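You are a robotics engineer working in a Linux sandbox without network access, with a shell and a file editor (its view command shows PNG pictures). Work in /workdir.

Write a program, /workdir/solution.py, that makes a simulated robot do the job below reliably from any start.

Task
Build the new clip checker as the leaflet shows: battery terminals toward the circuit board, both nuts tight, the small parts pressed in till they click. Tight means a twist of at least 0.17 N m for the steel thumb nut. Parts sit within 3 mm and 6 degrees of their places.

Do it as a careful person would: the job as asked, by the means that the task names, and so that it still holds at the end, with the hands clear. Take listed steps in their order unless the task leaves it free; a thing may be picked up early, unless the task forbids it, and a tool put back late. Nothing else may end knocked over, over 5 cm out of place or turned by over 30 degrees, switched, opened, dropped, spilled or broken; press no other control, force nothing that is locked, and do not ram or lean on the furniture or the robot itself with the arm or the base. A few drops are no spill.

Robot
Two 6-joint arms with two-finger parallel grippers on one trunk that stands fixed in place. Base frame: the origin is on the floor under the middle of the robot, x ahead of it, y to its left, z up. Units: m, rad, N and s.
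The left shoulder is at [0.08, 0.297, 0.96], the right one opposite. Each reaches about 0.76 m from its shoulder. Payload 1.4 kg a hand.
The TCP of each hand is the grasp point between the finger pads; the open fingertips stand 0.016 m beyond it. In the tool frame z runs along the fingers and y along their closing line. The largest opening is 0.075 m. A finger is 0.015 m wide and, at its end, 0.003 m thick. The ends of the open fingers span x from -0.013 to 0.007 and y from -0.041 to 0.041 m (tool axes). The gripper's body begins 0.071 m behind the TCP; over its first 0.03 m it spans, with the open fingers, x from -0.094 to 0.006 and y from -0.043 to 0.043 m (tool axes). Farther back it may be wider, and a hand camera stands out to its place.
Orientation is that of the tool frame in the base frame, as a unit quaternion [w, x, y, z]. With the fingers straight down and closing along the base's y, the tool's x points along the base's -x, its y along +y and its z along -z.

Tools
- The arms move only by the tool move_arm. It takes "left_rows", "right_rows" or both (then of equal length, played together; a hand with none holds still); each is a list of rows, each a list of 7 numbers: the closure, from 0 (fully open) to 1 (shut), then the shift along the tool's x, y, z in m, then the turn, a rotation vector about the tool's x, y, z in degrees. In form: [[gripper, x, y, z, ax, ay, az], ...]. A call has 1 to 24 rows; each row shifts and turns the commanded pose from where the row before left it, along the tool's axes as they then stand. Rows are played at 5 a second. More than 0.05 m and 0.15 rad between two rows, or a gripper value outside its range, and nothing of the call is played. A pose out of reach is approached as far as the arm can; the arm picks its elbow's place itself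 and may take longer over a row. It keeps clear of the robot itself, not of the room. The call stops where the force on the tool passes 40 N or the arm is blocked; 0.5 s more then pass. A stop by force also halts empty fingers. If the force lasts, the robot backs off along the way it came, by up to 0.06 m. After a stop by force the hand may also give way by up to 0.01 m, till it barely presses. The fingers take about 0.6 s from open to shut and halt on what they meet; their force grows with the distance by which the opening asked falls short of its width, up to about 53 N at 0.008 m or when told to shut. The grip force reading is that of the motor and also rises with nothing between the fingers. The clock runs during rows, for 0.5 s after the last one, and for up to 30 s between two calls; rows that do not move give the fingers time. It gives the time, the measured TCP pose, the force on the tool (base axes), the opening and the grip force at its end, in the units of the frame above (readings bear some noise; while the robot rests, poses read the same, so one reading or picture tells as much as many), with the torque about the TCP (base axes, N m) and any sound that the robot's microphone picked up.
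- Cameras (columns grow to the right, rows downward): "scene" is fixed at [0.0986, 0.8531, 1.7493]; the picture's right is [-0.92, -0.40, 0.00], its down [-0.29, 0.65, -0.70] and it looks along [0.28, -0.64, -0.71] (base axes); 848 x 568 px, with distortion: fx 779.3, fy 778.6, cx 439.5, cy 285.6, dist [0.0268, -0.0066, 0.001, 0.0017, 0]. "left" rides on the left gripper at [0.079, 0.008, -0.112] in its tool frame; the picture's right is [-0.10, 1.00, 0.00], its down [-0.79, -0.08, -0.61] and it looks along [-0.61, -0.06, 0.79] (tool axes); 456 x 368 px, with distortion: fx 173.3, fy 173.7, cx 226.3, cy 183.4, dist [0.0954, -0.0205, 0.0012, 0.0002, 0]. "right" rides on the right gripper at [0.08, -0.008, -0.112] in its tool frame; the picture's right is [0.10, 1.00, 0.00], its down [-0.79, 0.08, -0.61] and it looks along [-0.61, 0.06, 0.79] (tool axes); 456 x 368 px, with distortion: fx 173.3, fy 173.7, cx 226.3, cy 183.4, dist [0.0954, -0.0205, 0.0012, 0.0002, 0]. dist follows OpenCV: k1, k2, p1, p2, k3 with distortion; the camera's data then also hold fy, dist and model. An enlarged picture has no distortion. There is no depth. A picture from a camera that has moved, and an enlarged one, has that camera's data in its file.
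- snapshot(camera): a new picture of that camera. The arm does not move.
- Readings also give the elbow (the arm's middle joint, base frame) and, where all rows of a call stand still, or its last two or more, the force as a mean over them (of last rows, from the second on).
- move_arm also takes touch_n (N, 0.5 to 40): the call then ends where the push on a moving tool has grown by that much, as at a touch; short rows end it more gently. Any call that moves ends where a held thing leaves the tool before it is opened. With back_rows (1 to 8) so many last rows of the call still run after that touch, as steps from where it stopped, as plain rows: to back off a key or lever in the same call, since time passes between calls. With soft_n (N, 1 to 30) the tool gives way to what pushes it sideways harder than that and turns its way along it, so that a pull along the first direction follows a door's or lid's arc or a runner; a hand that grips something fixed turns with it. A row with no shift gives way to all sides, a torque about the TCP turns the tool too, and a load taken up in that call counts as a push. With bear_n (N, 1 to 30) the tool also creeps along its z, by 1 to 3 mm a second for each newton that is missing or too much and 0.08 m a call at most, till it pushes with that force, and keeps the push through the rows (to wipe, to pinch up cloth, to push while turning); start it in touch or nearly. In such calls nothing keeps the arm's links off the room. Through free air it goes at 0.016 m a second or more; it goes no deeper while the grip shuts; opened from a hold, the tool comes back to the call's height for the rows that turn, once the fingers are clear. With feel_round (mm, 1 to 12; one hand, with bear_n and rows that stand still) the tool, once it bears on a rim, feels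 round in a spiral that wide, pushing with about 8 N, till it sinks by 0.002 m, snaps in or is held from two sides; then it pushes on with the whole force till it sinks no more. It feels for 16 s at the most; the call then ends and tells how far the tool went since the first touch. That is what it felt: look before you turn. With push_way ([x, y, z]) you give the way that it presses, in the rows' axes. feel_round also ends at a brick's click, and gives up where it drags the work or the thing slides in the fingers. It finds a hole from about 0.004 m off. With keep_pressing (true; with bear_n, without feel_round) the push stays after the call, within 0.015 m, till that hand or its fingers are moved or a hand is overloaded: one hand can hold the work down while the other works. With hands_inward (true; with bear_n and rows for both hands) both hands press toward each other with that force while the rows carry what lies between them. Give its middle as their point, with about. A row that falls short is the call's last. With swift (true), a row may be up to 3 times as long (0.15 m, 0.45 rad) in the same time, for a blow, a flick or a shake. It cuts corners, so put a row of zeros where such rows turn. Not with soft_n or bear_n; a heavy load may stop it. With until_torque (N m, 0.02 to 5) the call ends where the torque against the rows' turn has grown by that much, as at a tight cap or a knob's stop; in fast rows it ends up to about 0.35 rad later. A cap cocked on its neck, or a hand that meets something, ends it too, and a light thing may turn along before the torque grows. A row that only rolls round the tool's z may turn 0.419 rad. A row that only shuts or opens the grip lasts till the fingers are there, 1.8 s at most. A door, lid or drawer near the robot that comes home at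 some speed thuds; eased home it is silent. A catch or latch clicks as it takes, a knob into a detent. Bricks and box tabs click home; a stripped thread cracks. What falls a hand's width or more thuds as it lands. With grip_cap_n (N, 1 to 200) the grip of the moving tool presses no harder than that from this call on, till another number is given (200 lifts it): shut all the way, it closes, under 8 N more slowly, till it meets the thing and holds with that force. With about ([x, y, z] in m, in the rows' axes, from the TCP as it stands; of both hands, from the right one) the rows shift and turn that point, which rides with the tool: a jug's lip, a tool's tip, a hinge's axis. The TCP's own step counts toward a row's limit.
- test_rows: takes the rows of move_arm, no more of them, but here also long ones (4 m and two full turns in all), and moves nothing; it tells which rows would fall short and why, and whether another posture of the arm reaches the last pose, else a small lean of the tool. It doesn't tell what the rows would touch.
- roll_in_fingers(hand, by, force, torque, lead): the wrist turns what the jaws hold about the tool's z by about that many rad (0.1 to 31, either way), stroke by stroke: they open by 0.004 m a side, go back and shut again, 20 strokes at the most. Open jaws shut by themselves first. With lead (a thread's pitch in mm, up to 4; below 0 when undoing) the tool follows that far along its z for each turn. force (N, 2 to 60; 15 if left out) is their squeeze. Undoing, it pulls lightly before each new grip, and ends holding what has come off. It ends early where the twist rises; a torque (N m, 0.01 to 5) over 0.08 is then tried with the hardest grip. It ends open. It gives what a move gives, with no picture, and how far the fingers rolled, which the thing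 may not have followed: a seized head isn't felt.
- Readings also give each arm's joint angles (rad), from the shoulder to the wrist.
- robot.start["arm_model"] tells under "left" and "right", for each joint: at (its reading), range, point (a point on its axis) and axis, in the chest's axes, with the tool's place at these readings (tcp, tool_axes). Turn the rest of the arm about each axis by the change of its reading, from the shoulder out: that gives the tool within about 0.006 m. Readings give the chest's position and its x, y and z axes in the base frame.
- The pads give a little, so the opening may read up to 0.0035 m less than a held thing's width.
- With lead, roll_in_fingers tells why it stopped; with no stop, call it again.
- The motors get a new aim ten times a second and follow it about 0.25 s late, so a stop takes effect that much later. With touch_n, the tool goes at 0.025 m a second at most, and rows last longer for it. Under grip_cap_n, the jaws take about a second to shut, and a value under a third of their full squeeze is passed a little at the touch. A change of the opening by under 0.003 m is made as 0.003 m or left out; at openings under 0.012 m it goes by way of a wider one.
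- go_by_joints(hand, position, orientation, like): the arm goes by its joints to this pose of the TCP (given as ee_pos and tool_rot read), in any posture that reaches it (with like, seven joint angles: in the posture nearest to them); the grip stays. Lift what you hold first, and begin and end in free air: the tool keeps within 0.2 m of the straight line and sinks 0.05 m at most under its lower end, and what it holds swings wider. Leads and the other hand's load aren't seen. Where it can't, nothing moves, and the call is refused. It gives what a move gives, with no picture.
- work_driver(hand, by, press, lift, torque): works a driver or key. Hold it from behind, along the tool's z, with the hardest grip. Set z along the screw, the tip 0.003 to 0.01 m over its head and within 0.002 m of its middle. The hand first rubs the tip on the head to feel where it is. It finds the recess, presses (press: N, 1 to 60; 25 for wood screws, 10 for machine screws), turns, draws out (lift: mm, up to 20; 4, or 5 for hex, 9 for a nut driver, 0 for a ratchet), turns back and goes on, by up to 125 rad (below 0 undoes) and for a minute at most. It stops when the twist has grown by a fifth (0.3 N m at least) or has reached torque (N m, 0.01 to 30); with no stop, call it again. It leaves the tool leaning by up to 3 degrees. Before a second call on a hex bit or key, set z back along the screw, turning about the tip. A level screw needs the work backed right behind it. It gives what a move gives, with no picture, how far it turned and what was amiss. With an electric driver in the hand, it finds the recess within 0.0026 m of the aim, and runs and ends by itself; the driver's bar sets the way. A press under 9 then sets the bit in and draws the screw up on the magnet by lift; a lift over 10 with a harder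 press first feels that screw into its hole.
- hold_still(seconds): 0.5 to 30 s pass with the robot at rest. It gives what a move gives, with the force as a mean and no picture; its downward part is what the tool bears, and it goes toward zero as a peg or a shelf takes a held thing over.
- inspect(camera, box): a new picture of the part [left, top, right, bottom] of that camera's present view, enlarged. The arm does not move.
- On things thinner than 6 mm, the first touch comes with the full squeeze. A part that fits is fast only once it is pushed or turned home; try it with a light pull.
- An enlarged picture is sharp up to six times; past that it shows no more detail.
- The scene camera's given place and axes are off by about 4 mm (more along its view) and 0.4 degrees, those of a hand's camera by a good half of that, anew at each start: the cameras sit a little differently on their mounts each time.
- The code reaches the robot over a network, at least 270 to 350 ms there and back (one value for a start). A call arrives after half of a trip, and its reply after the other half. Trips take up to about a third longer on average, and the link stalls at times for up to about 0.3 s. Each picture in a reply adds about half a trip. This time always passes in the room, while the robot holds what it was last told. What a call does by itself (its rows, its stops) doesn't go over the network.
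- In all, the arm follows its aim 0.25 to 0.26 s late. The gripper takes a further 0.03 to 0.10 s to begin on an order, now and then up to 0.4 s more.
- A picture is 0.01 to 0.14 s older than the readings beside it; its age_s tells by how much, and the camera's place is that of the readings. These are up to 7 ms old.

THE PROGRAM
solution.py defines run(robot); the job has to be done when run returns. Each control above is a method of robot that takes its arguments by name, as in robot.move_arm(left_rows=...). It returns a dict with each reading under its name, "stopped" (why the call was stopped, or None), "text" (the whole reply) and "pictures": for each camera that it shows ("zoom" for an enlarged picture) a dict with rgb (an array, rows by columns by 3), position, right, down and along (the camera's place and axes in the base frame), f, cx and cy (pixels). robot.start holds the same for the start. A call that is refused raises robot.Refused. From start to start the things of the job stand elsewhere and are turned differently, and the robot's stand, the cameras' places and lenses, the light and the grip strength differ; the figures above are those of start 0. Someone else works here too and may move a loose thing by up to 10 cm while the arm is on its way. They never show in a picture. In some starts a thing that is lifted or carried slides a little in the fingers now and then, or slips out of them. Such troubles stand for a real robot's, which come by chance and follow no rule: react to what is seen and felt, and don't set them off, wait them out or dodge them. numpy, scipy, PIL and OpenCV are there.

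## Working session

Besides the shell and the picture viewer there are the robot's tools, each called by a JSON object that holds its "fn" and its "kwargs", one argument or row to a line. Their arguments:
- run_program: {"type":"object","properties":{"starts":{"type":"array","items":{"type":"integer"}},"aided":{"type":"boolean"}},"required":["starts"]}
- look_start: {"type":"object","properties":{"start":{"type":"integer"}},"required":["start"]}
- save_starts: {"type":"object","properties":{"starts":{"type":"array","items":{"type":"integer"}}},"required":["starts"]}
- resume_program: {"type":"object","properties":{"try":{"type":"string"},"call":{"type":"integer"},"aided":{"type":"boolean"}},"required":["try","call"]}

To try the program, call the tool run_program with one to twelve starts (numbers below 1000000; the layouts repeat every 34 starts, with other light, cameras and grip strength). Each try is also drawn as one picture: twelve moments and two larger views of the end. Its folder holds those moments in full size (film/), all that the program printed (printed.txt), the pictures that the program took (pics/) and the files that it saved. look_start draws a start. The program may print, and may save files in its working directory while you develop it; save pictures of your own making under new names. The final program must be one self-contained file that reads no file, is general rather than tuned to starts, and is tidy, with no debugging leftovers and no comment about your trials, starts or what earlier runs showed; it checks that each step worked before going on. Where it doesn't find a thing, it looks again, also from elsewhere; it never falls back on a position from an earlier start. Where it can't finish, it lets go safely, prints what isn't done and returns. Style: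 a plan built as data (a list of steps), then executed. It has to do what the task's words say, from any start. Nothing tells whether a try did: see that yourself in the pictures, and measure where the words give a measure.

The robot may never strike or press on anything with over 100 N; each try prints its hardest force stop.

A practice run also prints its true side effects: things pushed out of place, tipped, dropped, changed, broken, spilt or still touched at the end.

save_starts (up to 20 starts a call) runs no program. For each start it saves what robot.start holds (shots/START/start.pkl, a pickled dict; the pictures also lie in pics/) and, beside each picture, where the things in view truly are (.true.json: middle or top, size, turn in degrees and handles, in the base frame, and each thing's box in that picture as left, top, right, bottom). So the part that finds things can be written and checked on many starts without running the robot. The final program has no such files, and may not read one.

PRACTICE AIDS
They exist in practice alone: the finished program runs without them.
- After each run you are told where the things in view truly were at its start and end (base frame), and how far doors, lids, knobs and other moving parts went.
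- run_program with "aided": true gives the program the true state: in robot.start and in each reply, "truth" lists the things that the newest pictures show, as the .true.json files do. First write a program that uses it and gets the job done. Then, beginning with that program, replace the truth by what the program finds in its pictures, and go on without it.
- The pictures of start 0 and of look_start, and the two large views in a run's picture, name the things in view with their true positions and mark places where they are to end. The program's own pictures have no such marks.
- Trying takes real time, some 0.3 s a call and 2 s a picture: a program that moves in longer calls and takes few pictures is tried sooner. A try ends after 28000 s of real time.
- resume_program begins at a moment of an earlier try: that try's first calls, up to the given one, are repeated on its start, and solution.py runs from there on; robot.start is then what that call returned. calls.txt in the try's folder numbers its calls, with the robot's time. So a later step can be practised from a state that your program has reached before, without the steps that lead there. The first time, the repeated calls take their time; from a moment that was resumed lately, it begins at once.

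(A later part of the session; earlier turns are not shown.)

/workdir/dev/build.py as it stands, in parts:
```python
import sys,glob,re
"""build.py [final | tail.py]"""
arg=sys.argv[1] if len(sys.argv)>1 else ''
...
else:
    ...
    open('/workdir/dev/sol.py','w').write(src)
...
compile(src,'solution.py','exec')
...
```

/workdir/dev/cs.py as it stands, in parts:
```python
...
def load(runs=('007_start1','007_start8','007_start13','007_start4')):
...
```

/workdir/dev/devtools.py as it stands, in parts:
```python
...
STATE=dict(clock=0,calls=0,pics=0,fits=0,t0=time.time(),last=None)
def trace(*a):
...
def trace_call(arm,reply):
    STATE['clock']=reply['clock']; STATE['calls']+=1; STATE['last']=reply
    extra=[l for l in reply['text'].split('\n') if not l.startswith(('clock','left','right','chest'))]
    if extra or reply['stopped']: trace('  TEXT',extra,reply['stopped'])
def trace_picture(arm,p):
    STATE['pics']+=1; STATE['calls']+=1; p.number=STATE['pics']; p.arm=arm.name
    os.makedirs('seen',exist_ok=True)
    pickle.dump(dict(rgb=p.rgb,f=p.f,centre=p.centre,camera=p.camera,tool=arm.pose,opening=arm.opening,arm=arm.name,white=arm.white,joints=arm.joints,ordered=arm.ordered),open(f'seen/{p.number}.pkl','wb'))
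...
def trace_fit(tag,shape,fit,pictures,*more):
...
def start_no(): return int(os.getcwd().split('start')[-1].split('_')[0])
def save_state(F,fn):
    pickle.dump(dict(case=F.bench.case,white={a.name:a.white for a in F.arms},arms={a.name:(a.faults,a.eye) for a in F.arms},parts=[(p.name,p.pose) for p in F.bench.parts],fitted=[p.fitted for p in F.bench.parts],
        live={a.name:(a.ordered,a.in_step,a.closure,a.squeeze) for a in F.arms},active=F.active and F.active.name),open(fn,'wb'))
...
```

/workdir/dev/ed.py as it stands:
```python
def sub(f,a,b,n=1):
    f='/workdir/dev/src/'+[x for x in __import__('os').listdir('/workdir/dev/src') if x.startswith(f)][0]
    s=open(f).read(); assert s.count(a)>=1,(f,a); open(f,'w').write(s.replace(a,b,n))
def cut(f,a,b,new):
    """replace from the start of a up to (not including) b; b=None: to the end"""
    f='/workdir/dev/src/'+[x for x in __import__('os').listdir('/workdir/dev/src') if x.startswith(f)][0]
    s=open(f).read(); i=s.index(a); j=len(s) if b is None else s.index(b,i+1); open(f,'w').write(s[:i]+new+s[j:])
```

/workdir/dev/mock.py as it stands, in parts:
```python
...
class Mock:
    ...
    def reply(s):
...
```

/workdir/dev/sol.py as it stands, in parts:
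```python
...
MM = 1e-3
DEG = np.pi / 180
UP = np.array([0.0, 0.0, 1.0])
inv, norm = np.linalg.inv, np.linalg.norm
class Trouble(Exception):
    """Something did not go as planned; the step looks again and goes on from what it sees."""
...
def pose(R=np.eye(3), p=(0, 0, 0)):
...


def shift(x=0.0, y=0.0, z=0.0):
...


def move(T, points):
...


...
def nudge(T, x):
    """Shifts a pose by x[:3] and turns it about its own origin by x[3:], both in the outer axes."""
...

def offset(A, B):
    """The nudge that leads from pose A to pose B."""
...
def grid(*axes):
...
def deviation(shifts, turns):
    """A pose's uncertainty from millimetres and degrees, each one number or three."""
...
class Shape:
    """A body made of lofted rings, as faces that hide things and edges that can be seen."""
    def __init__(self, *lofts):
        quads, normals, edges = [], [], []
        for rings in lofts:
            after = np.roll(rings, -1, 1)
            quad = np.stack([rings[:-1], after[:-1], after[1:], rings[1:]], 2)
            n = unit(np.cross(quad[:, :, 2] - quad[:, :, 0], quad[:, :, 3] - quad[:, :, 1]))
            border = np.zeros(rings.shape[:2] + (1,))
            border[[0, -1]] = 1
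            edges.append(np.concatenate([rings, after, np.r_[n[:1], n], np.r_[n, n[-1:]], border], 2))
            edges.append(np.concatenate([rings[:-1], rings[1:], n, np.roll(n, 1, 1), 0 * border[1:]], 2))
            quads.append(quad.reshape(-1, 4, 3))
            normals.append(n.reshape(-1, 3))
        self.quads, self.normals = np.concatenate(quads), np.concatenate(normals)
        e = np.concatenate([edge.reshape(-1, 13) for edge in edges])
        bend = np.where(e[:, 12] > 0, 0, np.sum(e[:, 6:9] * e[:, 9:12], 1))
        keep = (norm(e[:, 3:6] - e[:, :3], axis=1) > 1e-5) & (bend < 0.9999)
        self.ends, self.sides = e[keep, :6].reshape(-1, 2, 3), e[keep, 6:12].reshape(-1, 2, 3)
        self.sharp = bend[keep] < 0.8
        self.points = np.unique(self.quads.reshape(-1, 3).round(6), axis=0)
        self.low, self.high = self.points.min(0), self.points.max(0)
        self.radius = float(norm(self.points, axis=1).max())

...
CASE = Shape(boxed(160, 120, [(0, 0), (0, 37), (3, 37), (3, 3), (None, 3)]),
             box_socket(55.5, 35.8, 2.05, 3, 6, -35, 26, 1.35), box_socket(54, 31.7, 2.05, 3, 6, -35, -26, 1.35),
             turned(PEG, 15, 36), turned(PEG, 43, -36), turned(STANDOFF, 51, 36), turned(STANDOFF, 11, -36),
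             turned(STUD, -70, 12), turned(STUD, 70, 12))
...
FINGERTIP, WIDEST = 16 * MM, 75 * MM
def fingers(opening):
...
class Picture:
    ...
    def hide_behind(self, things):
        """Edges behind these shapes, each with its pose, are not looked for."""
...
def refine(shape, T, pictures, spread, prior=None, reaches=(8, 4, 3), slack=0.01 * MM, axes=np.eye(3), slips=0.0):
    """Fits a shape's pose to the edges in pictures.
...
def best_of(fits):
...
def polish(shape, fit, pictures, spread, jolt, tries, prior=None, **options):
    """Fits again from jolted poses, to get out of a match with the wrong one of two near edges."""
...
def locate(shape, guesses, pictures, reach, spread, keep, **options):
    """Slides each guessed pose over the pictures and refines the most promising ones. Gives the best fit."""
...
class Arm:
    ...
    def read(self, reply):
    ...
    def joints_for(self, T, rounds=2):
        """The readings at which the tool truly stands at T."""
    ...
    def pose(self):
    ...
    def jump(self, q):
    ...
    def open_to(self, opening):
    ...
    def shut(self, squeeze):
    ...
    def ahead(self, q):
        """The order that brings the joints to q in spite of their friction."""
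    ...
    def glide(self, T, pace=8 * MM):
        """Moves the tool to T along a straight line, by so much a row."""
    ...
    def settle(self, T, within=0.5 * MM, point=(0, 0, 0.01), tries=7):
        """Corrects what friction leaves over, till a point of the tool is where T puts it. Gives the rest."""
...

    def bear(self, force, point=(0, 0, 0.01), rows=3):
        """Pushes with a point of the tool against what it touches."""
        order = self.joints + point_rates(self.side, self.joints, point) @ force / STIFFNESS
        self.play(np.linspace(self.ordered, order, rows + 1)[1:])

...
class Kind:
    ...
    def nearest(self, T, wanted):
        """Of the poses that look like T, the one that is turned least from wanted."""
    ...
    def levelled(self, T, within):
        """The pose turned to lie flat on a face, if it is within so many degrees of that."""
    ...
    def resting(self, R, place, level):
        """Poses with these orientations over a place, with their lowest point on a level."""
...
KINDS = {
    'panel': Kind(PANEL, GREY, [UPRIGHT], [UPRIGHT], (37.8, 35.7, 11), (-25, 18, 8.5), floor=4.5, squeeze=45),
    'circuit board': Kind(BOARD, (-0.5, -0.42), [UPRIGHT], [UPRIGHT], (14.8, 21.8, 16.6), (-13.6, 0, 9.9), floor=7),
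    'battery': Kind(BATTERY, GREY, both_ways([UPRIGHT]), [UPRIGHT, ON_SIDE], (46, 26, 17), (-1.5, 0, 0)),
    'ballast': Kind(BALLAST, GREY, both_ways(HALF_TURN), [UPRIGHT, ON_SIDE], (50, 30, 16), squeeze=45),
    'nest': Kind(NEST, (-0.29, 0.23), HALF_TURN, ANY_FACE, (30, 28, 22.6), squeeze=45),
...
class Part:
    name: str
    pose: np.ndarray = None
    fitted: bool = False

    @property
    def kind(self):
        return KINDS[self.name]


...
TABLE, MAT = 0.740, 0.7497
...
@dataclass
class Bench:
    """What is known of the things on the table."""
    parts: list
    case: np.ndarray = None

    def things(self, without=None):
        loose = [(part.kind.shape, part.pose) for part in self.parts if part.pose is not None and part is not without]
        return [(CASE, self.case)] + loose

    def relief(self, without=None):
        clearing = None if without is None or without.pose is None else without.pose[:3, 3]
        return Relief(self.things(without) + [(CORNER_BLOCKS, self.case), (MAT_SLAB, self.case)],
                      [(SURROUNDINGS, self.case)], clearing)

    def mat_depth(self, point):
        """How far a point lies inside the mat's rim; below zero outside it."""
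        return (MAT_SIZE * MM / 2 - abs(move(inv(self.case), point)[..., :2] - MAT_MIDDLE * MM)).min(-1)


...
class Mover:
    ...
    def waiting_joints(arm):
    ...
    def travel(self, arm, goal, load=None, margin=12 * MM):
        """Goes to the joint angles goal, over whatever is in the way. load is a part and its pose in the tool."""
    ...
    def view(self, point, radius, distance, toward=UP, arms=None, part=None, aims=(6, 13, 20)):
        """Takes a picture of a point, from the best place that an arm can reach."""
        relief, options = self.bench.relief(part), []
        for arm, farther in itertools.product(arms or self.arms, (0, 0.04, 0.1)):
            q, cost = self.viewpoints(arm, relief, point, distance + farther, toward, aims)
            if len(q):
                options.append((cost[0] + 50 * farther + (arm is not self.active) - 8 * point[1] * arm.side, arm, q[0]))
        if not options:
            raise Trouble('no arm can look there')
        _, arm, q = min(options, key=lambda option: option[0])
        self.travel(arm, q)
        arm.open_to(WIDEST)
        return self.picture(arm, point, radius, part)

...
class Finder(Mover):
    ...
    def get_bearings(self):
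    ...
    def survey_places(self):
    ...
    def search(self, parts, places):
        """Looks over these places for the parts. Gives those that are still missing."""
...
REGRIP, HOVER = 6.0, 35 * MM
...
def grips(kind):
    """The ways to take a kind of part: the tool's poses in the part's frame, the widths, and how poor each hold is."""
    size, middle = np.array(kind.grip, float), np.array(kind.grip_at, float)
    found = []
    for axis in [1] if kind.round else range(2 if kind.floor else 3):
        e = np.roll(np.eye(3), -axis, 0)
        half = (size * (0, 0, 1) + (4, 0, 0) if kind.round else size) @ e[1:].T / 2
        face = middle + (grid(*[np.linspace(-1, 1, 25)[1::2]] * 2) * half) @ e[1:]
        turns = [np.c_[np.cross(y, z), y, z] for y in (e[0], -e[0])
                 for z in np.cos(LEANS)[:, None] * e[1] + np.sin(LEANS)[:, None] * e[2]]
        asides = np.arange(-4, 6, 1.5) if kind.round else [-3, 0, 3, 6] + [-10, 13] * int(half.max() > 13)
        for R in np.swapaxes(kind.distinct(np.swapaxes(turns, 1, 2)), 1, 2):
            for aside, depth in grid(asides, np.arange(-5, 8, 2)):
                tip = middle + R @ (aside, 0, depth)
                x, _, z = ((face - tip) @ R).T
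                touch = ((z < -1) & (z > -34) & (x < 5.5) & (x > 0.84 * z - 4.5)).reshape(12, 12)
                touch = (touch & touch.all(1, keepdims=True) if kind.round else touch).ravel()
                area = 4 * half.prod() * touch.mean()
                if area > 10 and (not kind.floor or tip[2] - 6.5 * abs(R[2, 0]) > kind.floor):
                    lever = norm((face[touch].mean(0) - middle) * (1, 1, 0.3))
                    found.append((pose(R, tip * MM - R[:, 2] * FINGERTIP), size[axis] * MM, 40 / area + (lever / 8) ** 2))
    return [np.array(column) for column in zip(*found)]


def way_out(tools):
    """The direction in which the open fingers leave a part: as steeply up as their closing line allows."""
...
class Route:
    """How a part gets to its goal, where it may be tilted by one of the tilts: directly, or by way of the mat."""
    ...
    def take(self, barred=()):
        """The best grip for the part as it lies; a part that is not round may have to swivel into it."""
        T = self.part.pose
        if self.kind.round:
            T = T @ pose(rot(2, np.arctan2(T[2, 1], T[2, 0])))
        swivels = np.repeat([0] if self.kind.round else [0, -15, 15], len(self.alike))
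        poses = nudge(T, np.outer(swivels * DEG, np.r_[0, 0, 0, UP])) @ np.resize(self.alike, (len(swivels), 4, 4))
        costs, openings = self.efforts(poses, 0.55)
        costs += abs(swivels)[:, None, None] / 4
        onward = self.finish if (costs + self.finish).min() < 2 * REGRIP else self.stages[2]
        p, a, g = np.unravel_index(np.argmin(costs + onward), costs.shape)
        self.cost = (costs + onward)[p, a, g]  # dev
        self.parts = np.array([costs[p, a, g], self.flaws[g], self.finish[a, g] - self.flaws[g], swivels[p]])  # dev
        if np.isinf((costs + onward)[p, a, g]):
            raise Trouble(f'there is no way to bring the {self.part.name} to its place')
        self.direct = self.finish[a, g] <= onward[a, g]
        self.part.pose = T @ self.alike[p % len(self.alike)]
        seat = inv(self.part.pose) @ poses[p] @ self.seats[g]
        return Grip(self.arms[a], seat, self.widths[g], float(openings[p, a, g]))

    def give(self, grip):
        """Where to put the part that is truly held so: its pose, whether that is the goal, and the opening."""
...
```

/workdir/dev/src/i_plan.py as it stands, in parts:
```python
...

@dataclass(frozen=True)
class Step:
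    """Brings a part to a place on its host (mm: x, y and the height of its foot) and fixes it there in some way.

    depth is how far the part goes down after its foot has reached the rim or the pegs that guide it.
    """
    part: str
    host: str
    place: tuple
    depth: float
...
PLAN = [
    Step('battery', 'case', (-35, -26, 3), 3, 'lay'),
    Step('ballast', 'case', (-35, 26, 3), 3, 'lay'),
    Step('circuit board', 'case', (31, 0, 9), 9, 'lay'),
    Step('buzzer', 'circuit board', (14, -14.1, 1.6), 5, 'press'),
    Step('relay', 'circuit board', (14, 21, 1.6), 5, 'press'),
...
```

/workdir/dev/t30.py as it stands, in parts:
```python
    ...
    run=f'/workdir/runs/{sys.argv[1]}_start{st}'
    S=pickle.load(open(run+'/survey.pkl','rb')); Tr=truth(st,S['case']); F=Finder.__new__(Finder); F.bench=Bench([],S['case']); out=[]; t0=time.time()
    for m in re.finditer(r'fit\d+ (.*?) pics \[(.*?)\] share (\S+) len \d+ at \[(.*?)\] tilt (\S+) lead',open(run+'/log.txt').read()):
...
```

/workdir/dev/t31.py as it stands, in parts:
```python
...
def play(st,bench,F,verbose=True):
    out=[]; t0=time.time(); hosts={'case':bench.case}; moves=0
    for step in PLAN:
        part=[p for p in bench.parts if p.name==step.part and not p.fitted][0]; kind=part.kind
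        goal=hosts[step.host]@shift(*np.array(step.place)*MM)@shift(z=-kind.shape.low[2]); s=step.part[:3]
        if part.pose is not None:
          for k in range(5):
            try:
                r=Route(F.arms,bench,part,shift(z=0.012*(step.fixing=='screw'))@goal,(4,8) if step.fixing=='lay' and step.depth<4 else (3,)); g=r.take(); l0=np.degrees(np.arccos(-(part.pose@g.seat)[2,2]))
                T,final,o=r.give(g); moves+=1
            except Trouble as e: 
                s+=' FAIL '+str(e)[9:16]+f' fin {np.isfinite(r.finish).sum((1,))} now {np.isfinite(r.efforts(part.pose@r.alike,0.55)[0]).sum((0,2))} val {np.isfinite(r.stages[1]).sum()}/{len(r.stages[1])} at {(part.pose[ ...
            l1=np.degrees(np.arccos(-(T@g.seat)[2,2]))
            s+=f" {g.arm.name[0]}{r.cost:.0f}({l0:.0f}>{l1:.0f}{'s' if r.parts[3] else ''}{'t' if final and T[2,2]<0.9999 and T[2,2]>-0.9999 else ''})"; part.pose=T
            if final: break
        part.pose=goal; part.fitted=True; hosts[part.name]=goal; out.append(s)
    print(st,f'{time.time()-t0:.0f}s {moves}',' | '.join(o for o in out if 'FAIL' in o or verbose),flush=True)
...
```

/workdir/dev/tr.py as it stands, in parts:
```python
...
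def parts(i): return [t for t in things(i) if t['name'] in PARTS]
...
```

```bash
cd /workdir/dev; python3 - <<'E'
from ed import *
sub('b_',"        quads, normals, edges = [], [], []\n","        self.lofts, quads, normals, edges = lofts, [], [], []\n")
sub('e_',"    pose: np.ndarray = None\n    fitted: bool = False\n","    pose: np.ndarray = None\n")
cut('e_','@dataclass\nclass Bench:','    def relief(','''class Bench:
    """What is known of the things on the table: the loose parts, and the case with all that is built into it."""

    def __init__(self, parts):
        self.parts, self.case = parts, None
        self.assembly, self.seats = CASE, {'case': np.eye(4)}

    def build_in(self, part, seat):
        """Notes that a part now sits at this pose in the case's frame."""
        self.parts.remove(part)
        self.seats[part.name] = seat
        self.assembly = Shape(*self.assembly.lofts, *[move(seat, rings) for rings in part.kind.shape.lofts])

    def things(self, without=None):
        loose = [(part.kind.shape, part.pose) for part in self.parts if part.pose is not None and part is not without]
        return [(self.assembly, self.case)] + loose

''')
cut('f_','        return self.picture(arm, point, radius, part)',None,'''        return self.picture(arm, point, radius, self.bench.things(part))

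    @staticmethod
    def picture(arm, point, radius, screens):
        """A picture that knows what the fingers and the screens, each a shape and its pose, hide in it."""
        picture = arm.picture(point, radius)
        near = [(shape, T) for shape, T in screens if norm(T[:3, 3] - point) < 0.06 + shape.radius + radius]
        picture.hide_behind(near + [(fingers(arm.opening), arm.pose)])
        return picture
''')
# end grips and swivel
sub('h_','''    size, middle = np.array(kind.grip, float), np.array(kind.grip_at, float)
    found = []
    for axis in [1] if kind.round else range(2 if kind.floor else 3):
        e = np.roll(np.eye(3), -axis, 0)
        half = (size * (0, 0, 1) + (4, 0, 0) if kind.round else size) @ e[1:].T / 2
''','''    found = []
    for axis in range(kind.round, 2 if kind.floor else 3):
        size, middle, e = np.array(kind.grip, float), np.array(kind.grip_at, float), np.roll(np.eye(3), -axis, 0)
        if kind.round and axis == 1:
            size[0] = 4
        elif kind.round:
            size, middle = np.array([4, 4, (kind.shape.high - kind.shape.low)[2] / MM]), np.zeros(3)
        half = e[1:] @ size / 2
''')
sub('h_','''@dataclass
class Grip:
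    """An arm with the tool's pose in the part's frame, the part's width there, and how far the fingers open."""
    arm: Arm
    seat: np.ndarray
    width: float
    opening: float
''','''@dataclass
class Grip:
    """An arm, its tool's pose in the part's frame before and after the fingers shut, and their gap in both states."""
    arm: Arm
    approach: np.ndarray
    seat: np.ndarray
    opening: float
    width: float
''')
sub('h_','''        """The best grip for the part as it lies; a part that is not round may have to swivel into it."""''','''        """The best grip for the part as it lies; it may have to swivel a little into the fingers."""''')
sub('h_',"[0] if self.kind.round else [0, -15, 15]","[0, -15, 15]")
sub('h_','''        seat = inv(self.part.pose) @ poses[p] @ self.seats[g]
        return Grip(self.arms[a], seat, self.widths[g], float(openings[p, a, g]))''','''        approach = inv(self.part.pose) @ poses[p] @ self.seats[g]
        return Grip(self.arms[a], approach, self.seats[g], float(openings[p, a, g]), self.widths[g])''')
sub('d_','''    def bear(self,''','''    def lower(self, T, beyond, point):
        """Lowers the tool in small steps till it meets something, or is beyond T by so much. Gives its height over T."""
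        def height():
            return (self.pose - T)[2] @ np.r_[point, 1]

        stalls = 0
        while stalls < 2 and height() > -beyond:
            before = height()
            here, there = self.joints_for(np.array([self.pose, shift(z=before - 2 * MM) @ T]))
            self.play([self.ahead(self.joints + there - here)])
            stalls = stalls + 1 if before - height() < 0.5 * MM else 0
            trace('    lower', (self.pose - T)[:3] @ np.r_[point, 1] * 1e3, 'F', self.force)  # dev
        return height()

    def bear(self,''')
E
git init -q /workdir/dev 2>/dev/null; mv src/i_plan.py src/k_plan.py
cat > src/i_handling.py <<'E'
# ---------------------------------------------------------------- Picking up and putting down

def raised(tool, by=HOVER):
    return shift(*way_out(tool) * by) @ tool


class Handler(Finder):
    """Takes parts and puts them down, each time by what the hand's own camera shows just before."""

    def sight_part(self, arm, part, expected, tilt=1.5):
        """Where this arm sees a part that should lie about at the expected pose, or None."""
        shape = part.kind.shape
        picture = self.picture(arm, expected[:3, 3], shape.radius + 12 * MM, self.bench.things(part))
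        spread = deviation((5, 5, 3), (tilt, tilt, 3))
        guesses = [nudge(expected, np.r_[0, 0, z * MM, 0, 0, yaw * DEG]) for z, yaw in grid([-4, 0, 4], [-3, 0, 3])]
        fit = locate(shape, guesses, [picture], 14 * MM, spread, 4)
        fit = polish(shape, fit, [picture], spread, deviation(0.6, 0.03 / shape.radius), 5, pose(expected[:3, :3], fit.pose[:3, 3]))
        trace_fit('sight ' + part.name, shape, fit, [picture], 'moved', offset(expected, fit.pose) / deviation(1, 1))  # dev
        return fit.pose if fit.share > 0.36 else None

    def sight_held(self, part, grip):
        """Finds how the part truly sits in the fingers."""
        arm, shape = grip.arm, part.kind.shape
        if abs(arm.opening - grip.width + 1.5 * MM) > 3.5 * MM:
            raise Trouble(f'the {part.name} is not held as planned')
        expected = arm.pose @ inv(grip.seat)
        picture = self.picture(arm, expected[:3, 3], shape.radius + 8 * MM, self.bench.things(part))
        options = dict(spread=deviation((2, 0.5, 2), (1.5, 6, 1.5)), axes=arm.pose[:3, :3], prior=expected)
        guesses = [nudge(expected, np.r_[0, 0, 0, arm.pose[:3, 1] * turn * DEG]) for turn in (0, -4, 4, -9, 9)]
        fit = best_of([refine(shape, expected, [picture], **options),
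                       locate(shape, guesses, [picture], 5 * MM, keep=3, **options)])
        fit = polish(shape, fit, [picture], jolt=deviation((0.6, 0.2, 0.6), np.array([0.01, 0.03, 0.01]) / shape.radius), tries=6, **options)
        trace_fit('held ' + part.name, shape, fit, [picture], 'moved', np.kron(np.eye(2), arm.pose[:3, :3].T) @ offset(expected, fit.pose) / deviation(1, 1), 'opening', arm.opening)  # dev
        if fit.share < 0.3:
            raise Trouble(f'the {part.name} does not show between the fingers')
        grip.seat, part.pose = inv(fit.pose) @ arm.pose, fit.pose

    def sight_case(self, arm, point, radius):
        """The case's pose as this arm sees it round a point of it."""
        shape, case = self.bench.assembly, self.bench.case
        picture = self.picture(arm, point, radius, self.bench.things()[1:])
        spread = deviation(2, 0.4)
        fit = polish(shape, refine(shape, case, [picture], spread), [picture], spread, deviation(0.7, 0.2), 3, case)
        if fit.share < 0.4:
            fit = best_of([fit, locate(shape, [case], [picture], 20 * MM, spread, 1)])
        trace_fit('case', shape, fit, [picture], 'moved', offset(case, fit.pose) / deviation(1, 1))  # dev
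        if fit.share < 0.3:
            raise Trouble('the case does not show where it was')
        return fit.pose

    def pick(self, part, grip):
        arm = grip.arm
        self.travel(arm, arm.joints_for(raised(part.pose @ grip.approach)))
        arm.open_to(grip.opening)
        seen = self.sight_part(arm, part, part.pose)
        if seen is None:
            raise Trouble(f'the {part.name} is not where it was')
        tool = seen @ grip.approach
        arm.glide(raised(tool, 16 * MM))
        arm.settle(raised(tool, 16 * MM), 1.2 * MM)
        arm.glide(tool, 4 * MM)
        miss = arm.settle(tool, 0.8 * MM, tries=4)
        trace('  at grip: miss', offset(tool, arm.pose) / deviation(1, 1), 'F', arm.force)  # dev
        if miss > 3 * MM:
            raise Trouble(f'the fingers do not get round the {part.name}')
        arm.shut(part.kind.squeeze)
        trace('  shut: opening', arm.opening * 1e3, 'of', grip.width * 1e3, 'moved', offset(tool, arm.pose) / deviation(1, 1), 'grip force', STATE['last'][arm.name + '_finger_force'])  # dev
        arm.glide(raised(arm.pose))
        self.sight_held(part, grip)

    def hover(self, part, grip, T):
        """Carries the part to above the pose T."""
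        self.travel(grip.arm, grip.arm.joints_for(shift(z=HOVER) @ T @ grip.seat), (part, inv(grip.seat)))
        self.sight_held(part, grip)

    def let_go(self, part, grip, opening):
        arm = grip.arm
        arm.bear(np.zeros(3), rows=2)
        part.pose = arm.pose @ inv(grip.seat)
        arm.open_to(opening)
        arm.glide(raised(arm.pose))

    def put_aside(self, part, grip, T, opening):
        """Puts the held part down on the mat, to take it anew."""
        arm, kind = grip.arm, part.kind
        self.hover(part, grip, T)
        tool = T @ grip.seat
        arm.glide(shift(z=6 * MM) @ tool)
        height = arm.lower(tool, 8 * MM, inv(grip.seat)[:3, 3])
        self.let_go(part, grip, opening)
        flat = kind.levelled(part.pose, 30)
        part.pose = kind.resting(flat[:3, :3], flat[:3, 3], MAT)
        seen = self.sight_part(arm, part, shift(z=height) @ part.pose)
        if seen is None:
            raise Trouble(f'the {part.name} did not stay as it was put down')
        part.pose = kind.resting(kind.levelled(seen, 30)[:3, :3], seen[:3, 3], MAT)
E
cat > src/j_building.py <<'E'
# ---------------------------------------------------------------- Fitting the parts

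class Builder(Handler):
    """Carries out the steps of the plan."""

    def seat_for(self, step):
        """The pose that a step's part is to have, in the case's frame."""
        return self.bench.seats[step.host] @ shift(*np.array(step.place) * MM - KINDS[step.part].shape.low[2] * UP)

    def insert(self, step, part, grip, T):
        """Brings the held part down into its place T. Gives the tool's pose there and the height that is left."""
        arm, bench = grip.arm, self.bench
        foot, reach = part.kind.shape.low[2] * UP, 0.04 + 0.7 * part.kind.shape.radius
        self.hover(part, grip, T)
        seat = inv(bench.case) @ T
        case = self.sight_case(arm, T[:3, 3], reach)
        point = move(inv(grip.seat), foot)
        over = shift(z=(step.depth + 3) * MM)
        arm.glide(over @ case @ seat @ grip.seat, 5 * MM)
        arm.settle(over @ case @ seat @ grip.seat, 0.8 * MM, point)
        self.sight_held(part, grip)
        tool = self.sight_case(arm, T[:3, 3], reach) @ seat @ grip.seat
        point = move(inv(grip.seat), foot)
        miss = arm.settle(shift(z=(step.depth + 1.5) * MM) @ tool, 0.4 * MM, point)
        trace('  settled', miss * 1e3, offset(tool, arm.pose)[3:] / DEG)  # dev
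        return tool, point, arm.lower(tool, 2 * MM, point)

    def press(self, arm, tool, point):
        arm.heard = ''
        for force in (6, 10, 14, 18, 22, 26, 30, 34):
            arm.bear(-force * UP, point)
            trace('    press', force, (arm.pose - tool)[:3] @ np.r_[point, 1] * 1e3, 'F', arm.force, 'opening', arm.opening * 1e3)  # dev
            if 'click' in arm.heard:
                return True
        return False

    def carry_out(self, step):
        bench = self.bench
        part = next(part for part in bench.parts if part.name == step.part)
        seat = self.seat_for(step)
        for _ in range(5):
            route = Route(self.arms, bench, part, bench.case @ seat, (4, 8) if step.depth < 4 else (3,))
            grip = route.take()
            trace('ROUTE', part.name, grip.arm.name, 'cost', route.cost, route.parts, 'direct', route.direct, 'lean', np.arccos(-(part.pose @ grip.approach)[2, 2]) / DEG, 'opening', grip.opening, 'tip', move(grip.seat, FINGERTIP * UP) * 1e3)  # dev
            self.pick(part, grip)
            T, final, opening = route.give(grip)
            trace('  give', final, T[:3, 3] * 1e3, 'tilt', np.arccos(abs(T[2, 2])) / DEG, 'lean', np.arccos(-(T @ grip.seat)[2, 2]) / DEG, 'opening', opening, 'q', grip.arm.joints_for(T @ grip.seat))  # dev
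            if not final:
                self.put_aside(part, grip, T, opening)
                continue
            tool, point, height = self.insert(step, part, grip, T)
            if step.fixing == 'press':
                self.press(grip.arm, tool, point)
            self.let_go(part, grip, opening)
            seen = self.sight_part(grip.arm, part, part.kind.nearest(bench.case @ seat, part.pose), 4)
            case = self.sight_case(grip.arm, T[:3, 3], 0.07)
            if seen is not None:
                seen = part.kind.nearest(inv(case) @ seen, seat)
                trace('RESULT', part.name, offset(seat, seen) / deviation(1, 1))  # dev
            bench.build_in(part, seat)
            return
E
cat > x_build.py <<'E'
def run(robot):
    import traceback
    robot=Counted(robot)
    F=Builder(robot,Bench([Part(n) for n in list(KINDS)+['nut']])); cache=f'/workdir/cache/{start_no()}.pkl'
    try:
        first=0
        if RESUME: first=resume(F,RESUME)
        elif os.path.exists(cache): load_state(F,cache)
        else:
            F.get_bearings(); missing=F.search(F.bench.parts,F.survey_places()[::-1]); trace('missing',[p.name for p in missing]); save_state(F,cache)
        for k,step in enumerate(PLAN):
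            if k<first or k not in STEPS: continue
            trace('STEP',k,step.part,'cpu',time.process_time()); checkpoint(F,k)
            F.carry_out(step)
        checkpoint(F,k+1)
    except Exception: trace(traceback.format_exc()); print('failed')
RESUME=None; STEPS=range(6)
E
python3 - <<'E'
s=open('devtools.py').read()
s=s.replace("STATE['clock']=reply['clock']; STATE['calls']+=1; ","STATE['clock']=reply['clock']; ").replace("STATE['pics']+=1; STATE['calls']+=1;","STATE['pics']+=1;")
s=s[:s.index('def save_state')]+'''class Counted:
    def __init__(s,r): s.r=r; s.start=r.start; s.Refused=r.Refused
    def __getattr__(s,n):
        f=getattr(s.r,n)
        def g(**k): STATE['calls']+=1; return f(**k)
        return g
def save_state(F,fn):
    pickle.dump(dict(case=F.bench.case,white={a.name:a.white for a in F.arms},arms={a.name:(a.faults,a.eye) for a in F.arms},parts=[(p.name,p.pose) for p in F.bench.parts],lofts=F.bench.assembly.lofts,seats=F.bench.seats,
        live={a.name:(a.ordered,a.in_step,a.closure,a.squeeze) for a in F.arms},active=F.active and F.active.name,calls=STATE['calls'],step=STATE.get('step')),open(fn,'wb'))
def load_state(F,fn,live=False):
    S=pickle.load(open(fn,'rb')); b=F.bench; b.case=S['case']; P=type(b.parts[0])
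    b.parts=[P(n,T) for n,T in S['parts']]
    if 'lofts' in S: b.assembly=type(b.assembly)(*S['lofts']); b.seats=S['seats']
    for a in F.arms:
        a.faults,a.eye=S['arms'][a.name]; a.white=S['white'][a.name]
        if live:
            a.ordered,a.in_step,a.closure,a.squeeze=S['live'][a.name]
            if S['active']==a.name: F.active=a
        else: a.jump(F.waiting_joints(a)); a.open_to(0.075)
    return S
def checkpoint(F,k): STATE['step']=k; os.makedirs('state',exist_ok=True); save_state(F,f'state/{k}.pkl')
def resume(F,where):
    run,k=where; S=load_state(F,f'/workdir/runs/{run}/state/{k}.pkl',True); STATE['calls']=S['calls']; return k
'''
open('devtools.py','w').write(s)
E
sed -i 's/b=Bench(\[\],\(.*\)); return m,b/b=Bench([]); b.case=\1; return m,b/' m1.py; sed -i "s/F.bench=Bench(\[\],S\['case'\])/F.bench=Bench([]); F.bench.case=S['case']/" t30.py
sed -i 's/ and not p.fitted//; s/part.pose=goal; part.fitted=True;/bench.build_in(part,inv(bench.case)@goal);/' t31.py
python3 build.py x_build.py; export OMP_NUM_THREADS=1 OPENBLAS_NUM_THREADS=1; python3 t31.py 19
```

```text
1609 lines
19 47s 17 bat r13(35>45) l2(10>10) | bal r11(43>47t) | cir r2(28>28) | buz r2(20>20) | rel l4(20>20t) | pan l10(20>20s) | nut l1(10>10) | nut r4(30>20) | key r2(10>10) | roc l11(0>0) r4(40>50) | nes l1(20>20) | red r16(50>40) r4(10>10) | gre FAIL no way  fin [19 22] now [0 0] val 133/133 at [ 648. -107.  747.] z [ 0.22 -0.98  0.  ] | ora l17(40>50) r5(28>28)
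```

{"fn": "run_program", "kwargs": {
  "starts": [8,16]
}}

```text
start 8: the program ran to its end; ended at 478 s after 291 calls; force stops 0; side effects: checker relay is still touched; picture: runs/019_start8/film.png
truly, at the start (base frame, m): ballast block middle [0.245, 0.074, 0.754], turned -4.0 degrees; block battery middle [0.303, 0.143, 0.758], turned 65.0 degrees; circuit board middle [0.497, -0.008, 0.759], turned -90.0 degrees; checker panel middle [0.45, 0.336, 0.757], turned 0.0 degrees; plug-in relay middle [0.356, 0.001, 0.759], turned 149.0 degrees; buzzer middle [0.589, -0.124, 0.748], turned -95.0 degrees; test nest middle [0.544, 0.113, 0.761], turned 92.0 degrees; rocker unit middle [0.349, 0.145, 0.759], turned -90.0 degrees; test key top middle [0.247, 0.027, 0.748], turned -76.0 degrees; orange lamp lens middle [0.285, -0.047, 0.757], turned 92.0 degrees; green lamp lens middle [0.586, 0.054, 0.747], turned -51.0 degrees; red lamp lens middle [0.243, -0.061, 0.747], turned -105.0 degrees; steel thumb nut middle [0.265, 0.245, 0.757], turned -105.0 degrees; steel thumb nut middle [0.29, 0.417, 0.747], turned 24.0 degrees; orange t-shirt middle [0.41, 0.501, 0.77], its own corners (two of the hem, then the upper outer ends) [[0.357, 0.483, 0.741], [0.369, 0.546, 0.741], [0.398, 0.598, 0.741], [0.456, 0.48, 0.745]], the middle of its top edge [0.4, 0.554, 0.771], 21% lying open; assembly board middle [0.412, 0.13, 0.751], turned -90.0 degrees
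truly, at the end (base frame, m): ballast block middle [0.482, 0.165, 0.762], turned -90.0 degrees; block battery middle [0.43, 0.165, 0.762], turned -90.0 degrees; circuit board middle [0.457, 0.1, 0.769], turned -90.0 degrees; checker panel middle [0.45, 0.336, 0.757], turned 0.0 degrees; plug-in relay middle [0.477, 0.091, 0.776], turned 90.0 degrees; buzzer middle [0.443, 0.086, 0.77], turned 77.0 degrees; test nest middle [0.544, 0.113, 0.761], turned 92.0 degrees; rocker unit middle [0.349, 0.145, 0.759], turned -90.0 degrees; test key top middle [0.247, 0.027, 0.748], turned -76.0 degrees; orange lamp lens middle [0.285, -0.047, 0.757], turned 92.0 degrees; green lamp lens middle [0.586, 0.054, 0.747], turned -51.0 degrees; red lamp lens middle [0.243, -0.061, 0.747], turned -105.0 degrees; steel thumb nut middle [0.265, 0.245, 0.757], turned -105.0 degrees; steel thumb nut middle [0.29, 0.417, 0.747], turned 24.0 degrees; checker case middle [0.458, 0.131, 0.777], turned -90.0 degrees; assembly board middle [0.412, 0.13, 0.751], turned -90.0 degrees
truly, parts that move: sample box lid flap turns from 90 (shut) to 0 (open) degrees: 0 at the start, 0 to 0 on the way, 0 at the end
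failed

start 16: the program ran to its end; ended at 10 s after 5 calls; force stops 0; side effects: none; picture: runs/019_start16/film.png
truly, at the start (base frame, m): ballast block middle [0.506, -0.053, 0.758], turned -91.0 degrees; block battery middle [0.363, -0.173, 0.758], turned 164.0 degrees; circuit board middle [0.506, -0.188, 0.759], turned -138.0 degrees; checker panel middle [0.422, 0.163, 0.757], turned 0.0 degrees; plug-in relay middle [0.517, -0.294, 0.749], turned -3.0 degrees; buzzer middle [0.223, -0.139, 0.758], turned 11.0 degrees; test nest middle [0.275, -0.098, 0.761], turned -179.0 degrees; rocker unit middle [0.2, -0.236, 0.754], turned -38.0 degrees; test key top middle [0.373, 0.251, 0.748], turned 14.0 degrees; orange lamp lens middle [0.214, 0.008, 0.757], turned 169.0 degrees; green lamp lens middle [0.219, -0.065, 0.757], turned -123.0 degrees; red lamp lens middle [0.32, -0.052, 0.757], turned -168.0 degrees; steel thumb nut middle [0.291, 0.224, 0.757], turned 41.0 degrees; steel thumb nut middle [0.524, 0.056, 0.75], turned -105.0 degrees; folded blue t-shirt middle [0.347, -0.399, 0.77], turned -89.0 degrees; folded green t-shirt middle [0.353, -0.393, 0.75], turned -91.0 degrees
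truly, at the end (base frame, m): ballast block middle [0.506, -0.053, 0.758], turned -91.0 degrees; block battery middle [0.295, -0.143, 0.758], turned 165.0 degrees; circuit board middle [0.506, -0.188, 0.759], turned -138.0 degrees; checker panel middle [0.422, 0.163, 0.757], turned 0.0 degrees; plug-in relay middle [0.517, -0.294, 0.749], turned -3.0 degrees; buzzer middle [0.223, -0.139, 0.758], turned 11.0 degrees; test nest middle [0.275, -0.098, 0.761], turned -179.0 degrees; rocker unit middle [0.2, -0.236, 0.754], turned -38.0 degrees; test key top middle [0.373, 0.251, 0.748], turned 14.0 degrees; orange lamp lens middle [0.214, 0.008, 0.757], turned 169.0 degrees; green lamp lens middle [0.219, -0.065, 0.757], turned -123.0 degrees; red lamp lens middle [0.32, -0.052, 0.757], turned -168.0 degrees; steel thumb nut middle [0.291, 0.224, 0.757], turned 41.0 degrees; steel thumb nut middle [0.524, 0.056, 0.75], turned -105.0 degrees; assembly board middle [0.362, -0.02, 0.751], turned -90.0 degrees; checker case middle [0.407, -0.02, 0.777], turned -90.0 degrees
truly, parts that move: sample box right lid wing turns from 90 (shut) to 0 (open) degrees: 0 at the start, 0 to 0 on the way, 0 at the end; sample box lid flap turns from 90 (shut) to 0 (open) degrees: 0 at the start, 0 to 0 on the way, 0 at the end
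failed
```

```bash
cd /workdir; ls dev dev/src; wc -l dev/src/*
```

```text
dev:
__pycache__
build.py
cs.py
devtools.py
dv.py
ed.py
exp.py
kin.py
leaflet.png
m1.py
mock.py
models.py
mosaic.py
p_a.png
p_b.png
p_c.png
p_d.png
rect.py
sheet.py
sheet0.png
sheet1.png
sheet2.png
sheet3.png
sheet4.png
sol.py
src
sv.py
t1.py
t10.py
t11.py
t12.py
t13.py
t14.py
t15.py
t16.py
t17.py
t18.py
t19.py
t2.py
t20.py
t21.py
t22.py
t23.py
t24.py
t25.py
t26.py
t27.py
t28.py
t29.py
t3.py
t30.py
t31.py
t32.py
t4.py
t5.py
t6.py
t7.py
t8.py
t9.py
tr.py
v.png
vis.py
x_build.py
x_probe.py
x_survey.py
x_swing.py

dev/src:
a_geometry.py
b_shapes.py
c_pictures.py
d_arm.py
e_bench.py
f_moving.py
g_finding.py
h_grips.py
i_handling.py
j_building.py
k_plan.py
   84 dev/src/a_geometry.py
  128 dev/src/b_shapes.py
  237 dev/src/c_pictures.py
  251 dev/src/d_arm.py
  198 dev/src/e_bench.py
   97 dev/src/f_moving.py
  213 dev/src/g_finding.py
  173 dev/src/h_grips.py
   96 dev/src/i_handling.py
   61 dev/src/j_building.py
   31 dev/src/k_plan.py
 1569 total
```

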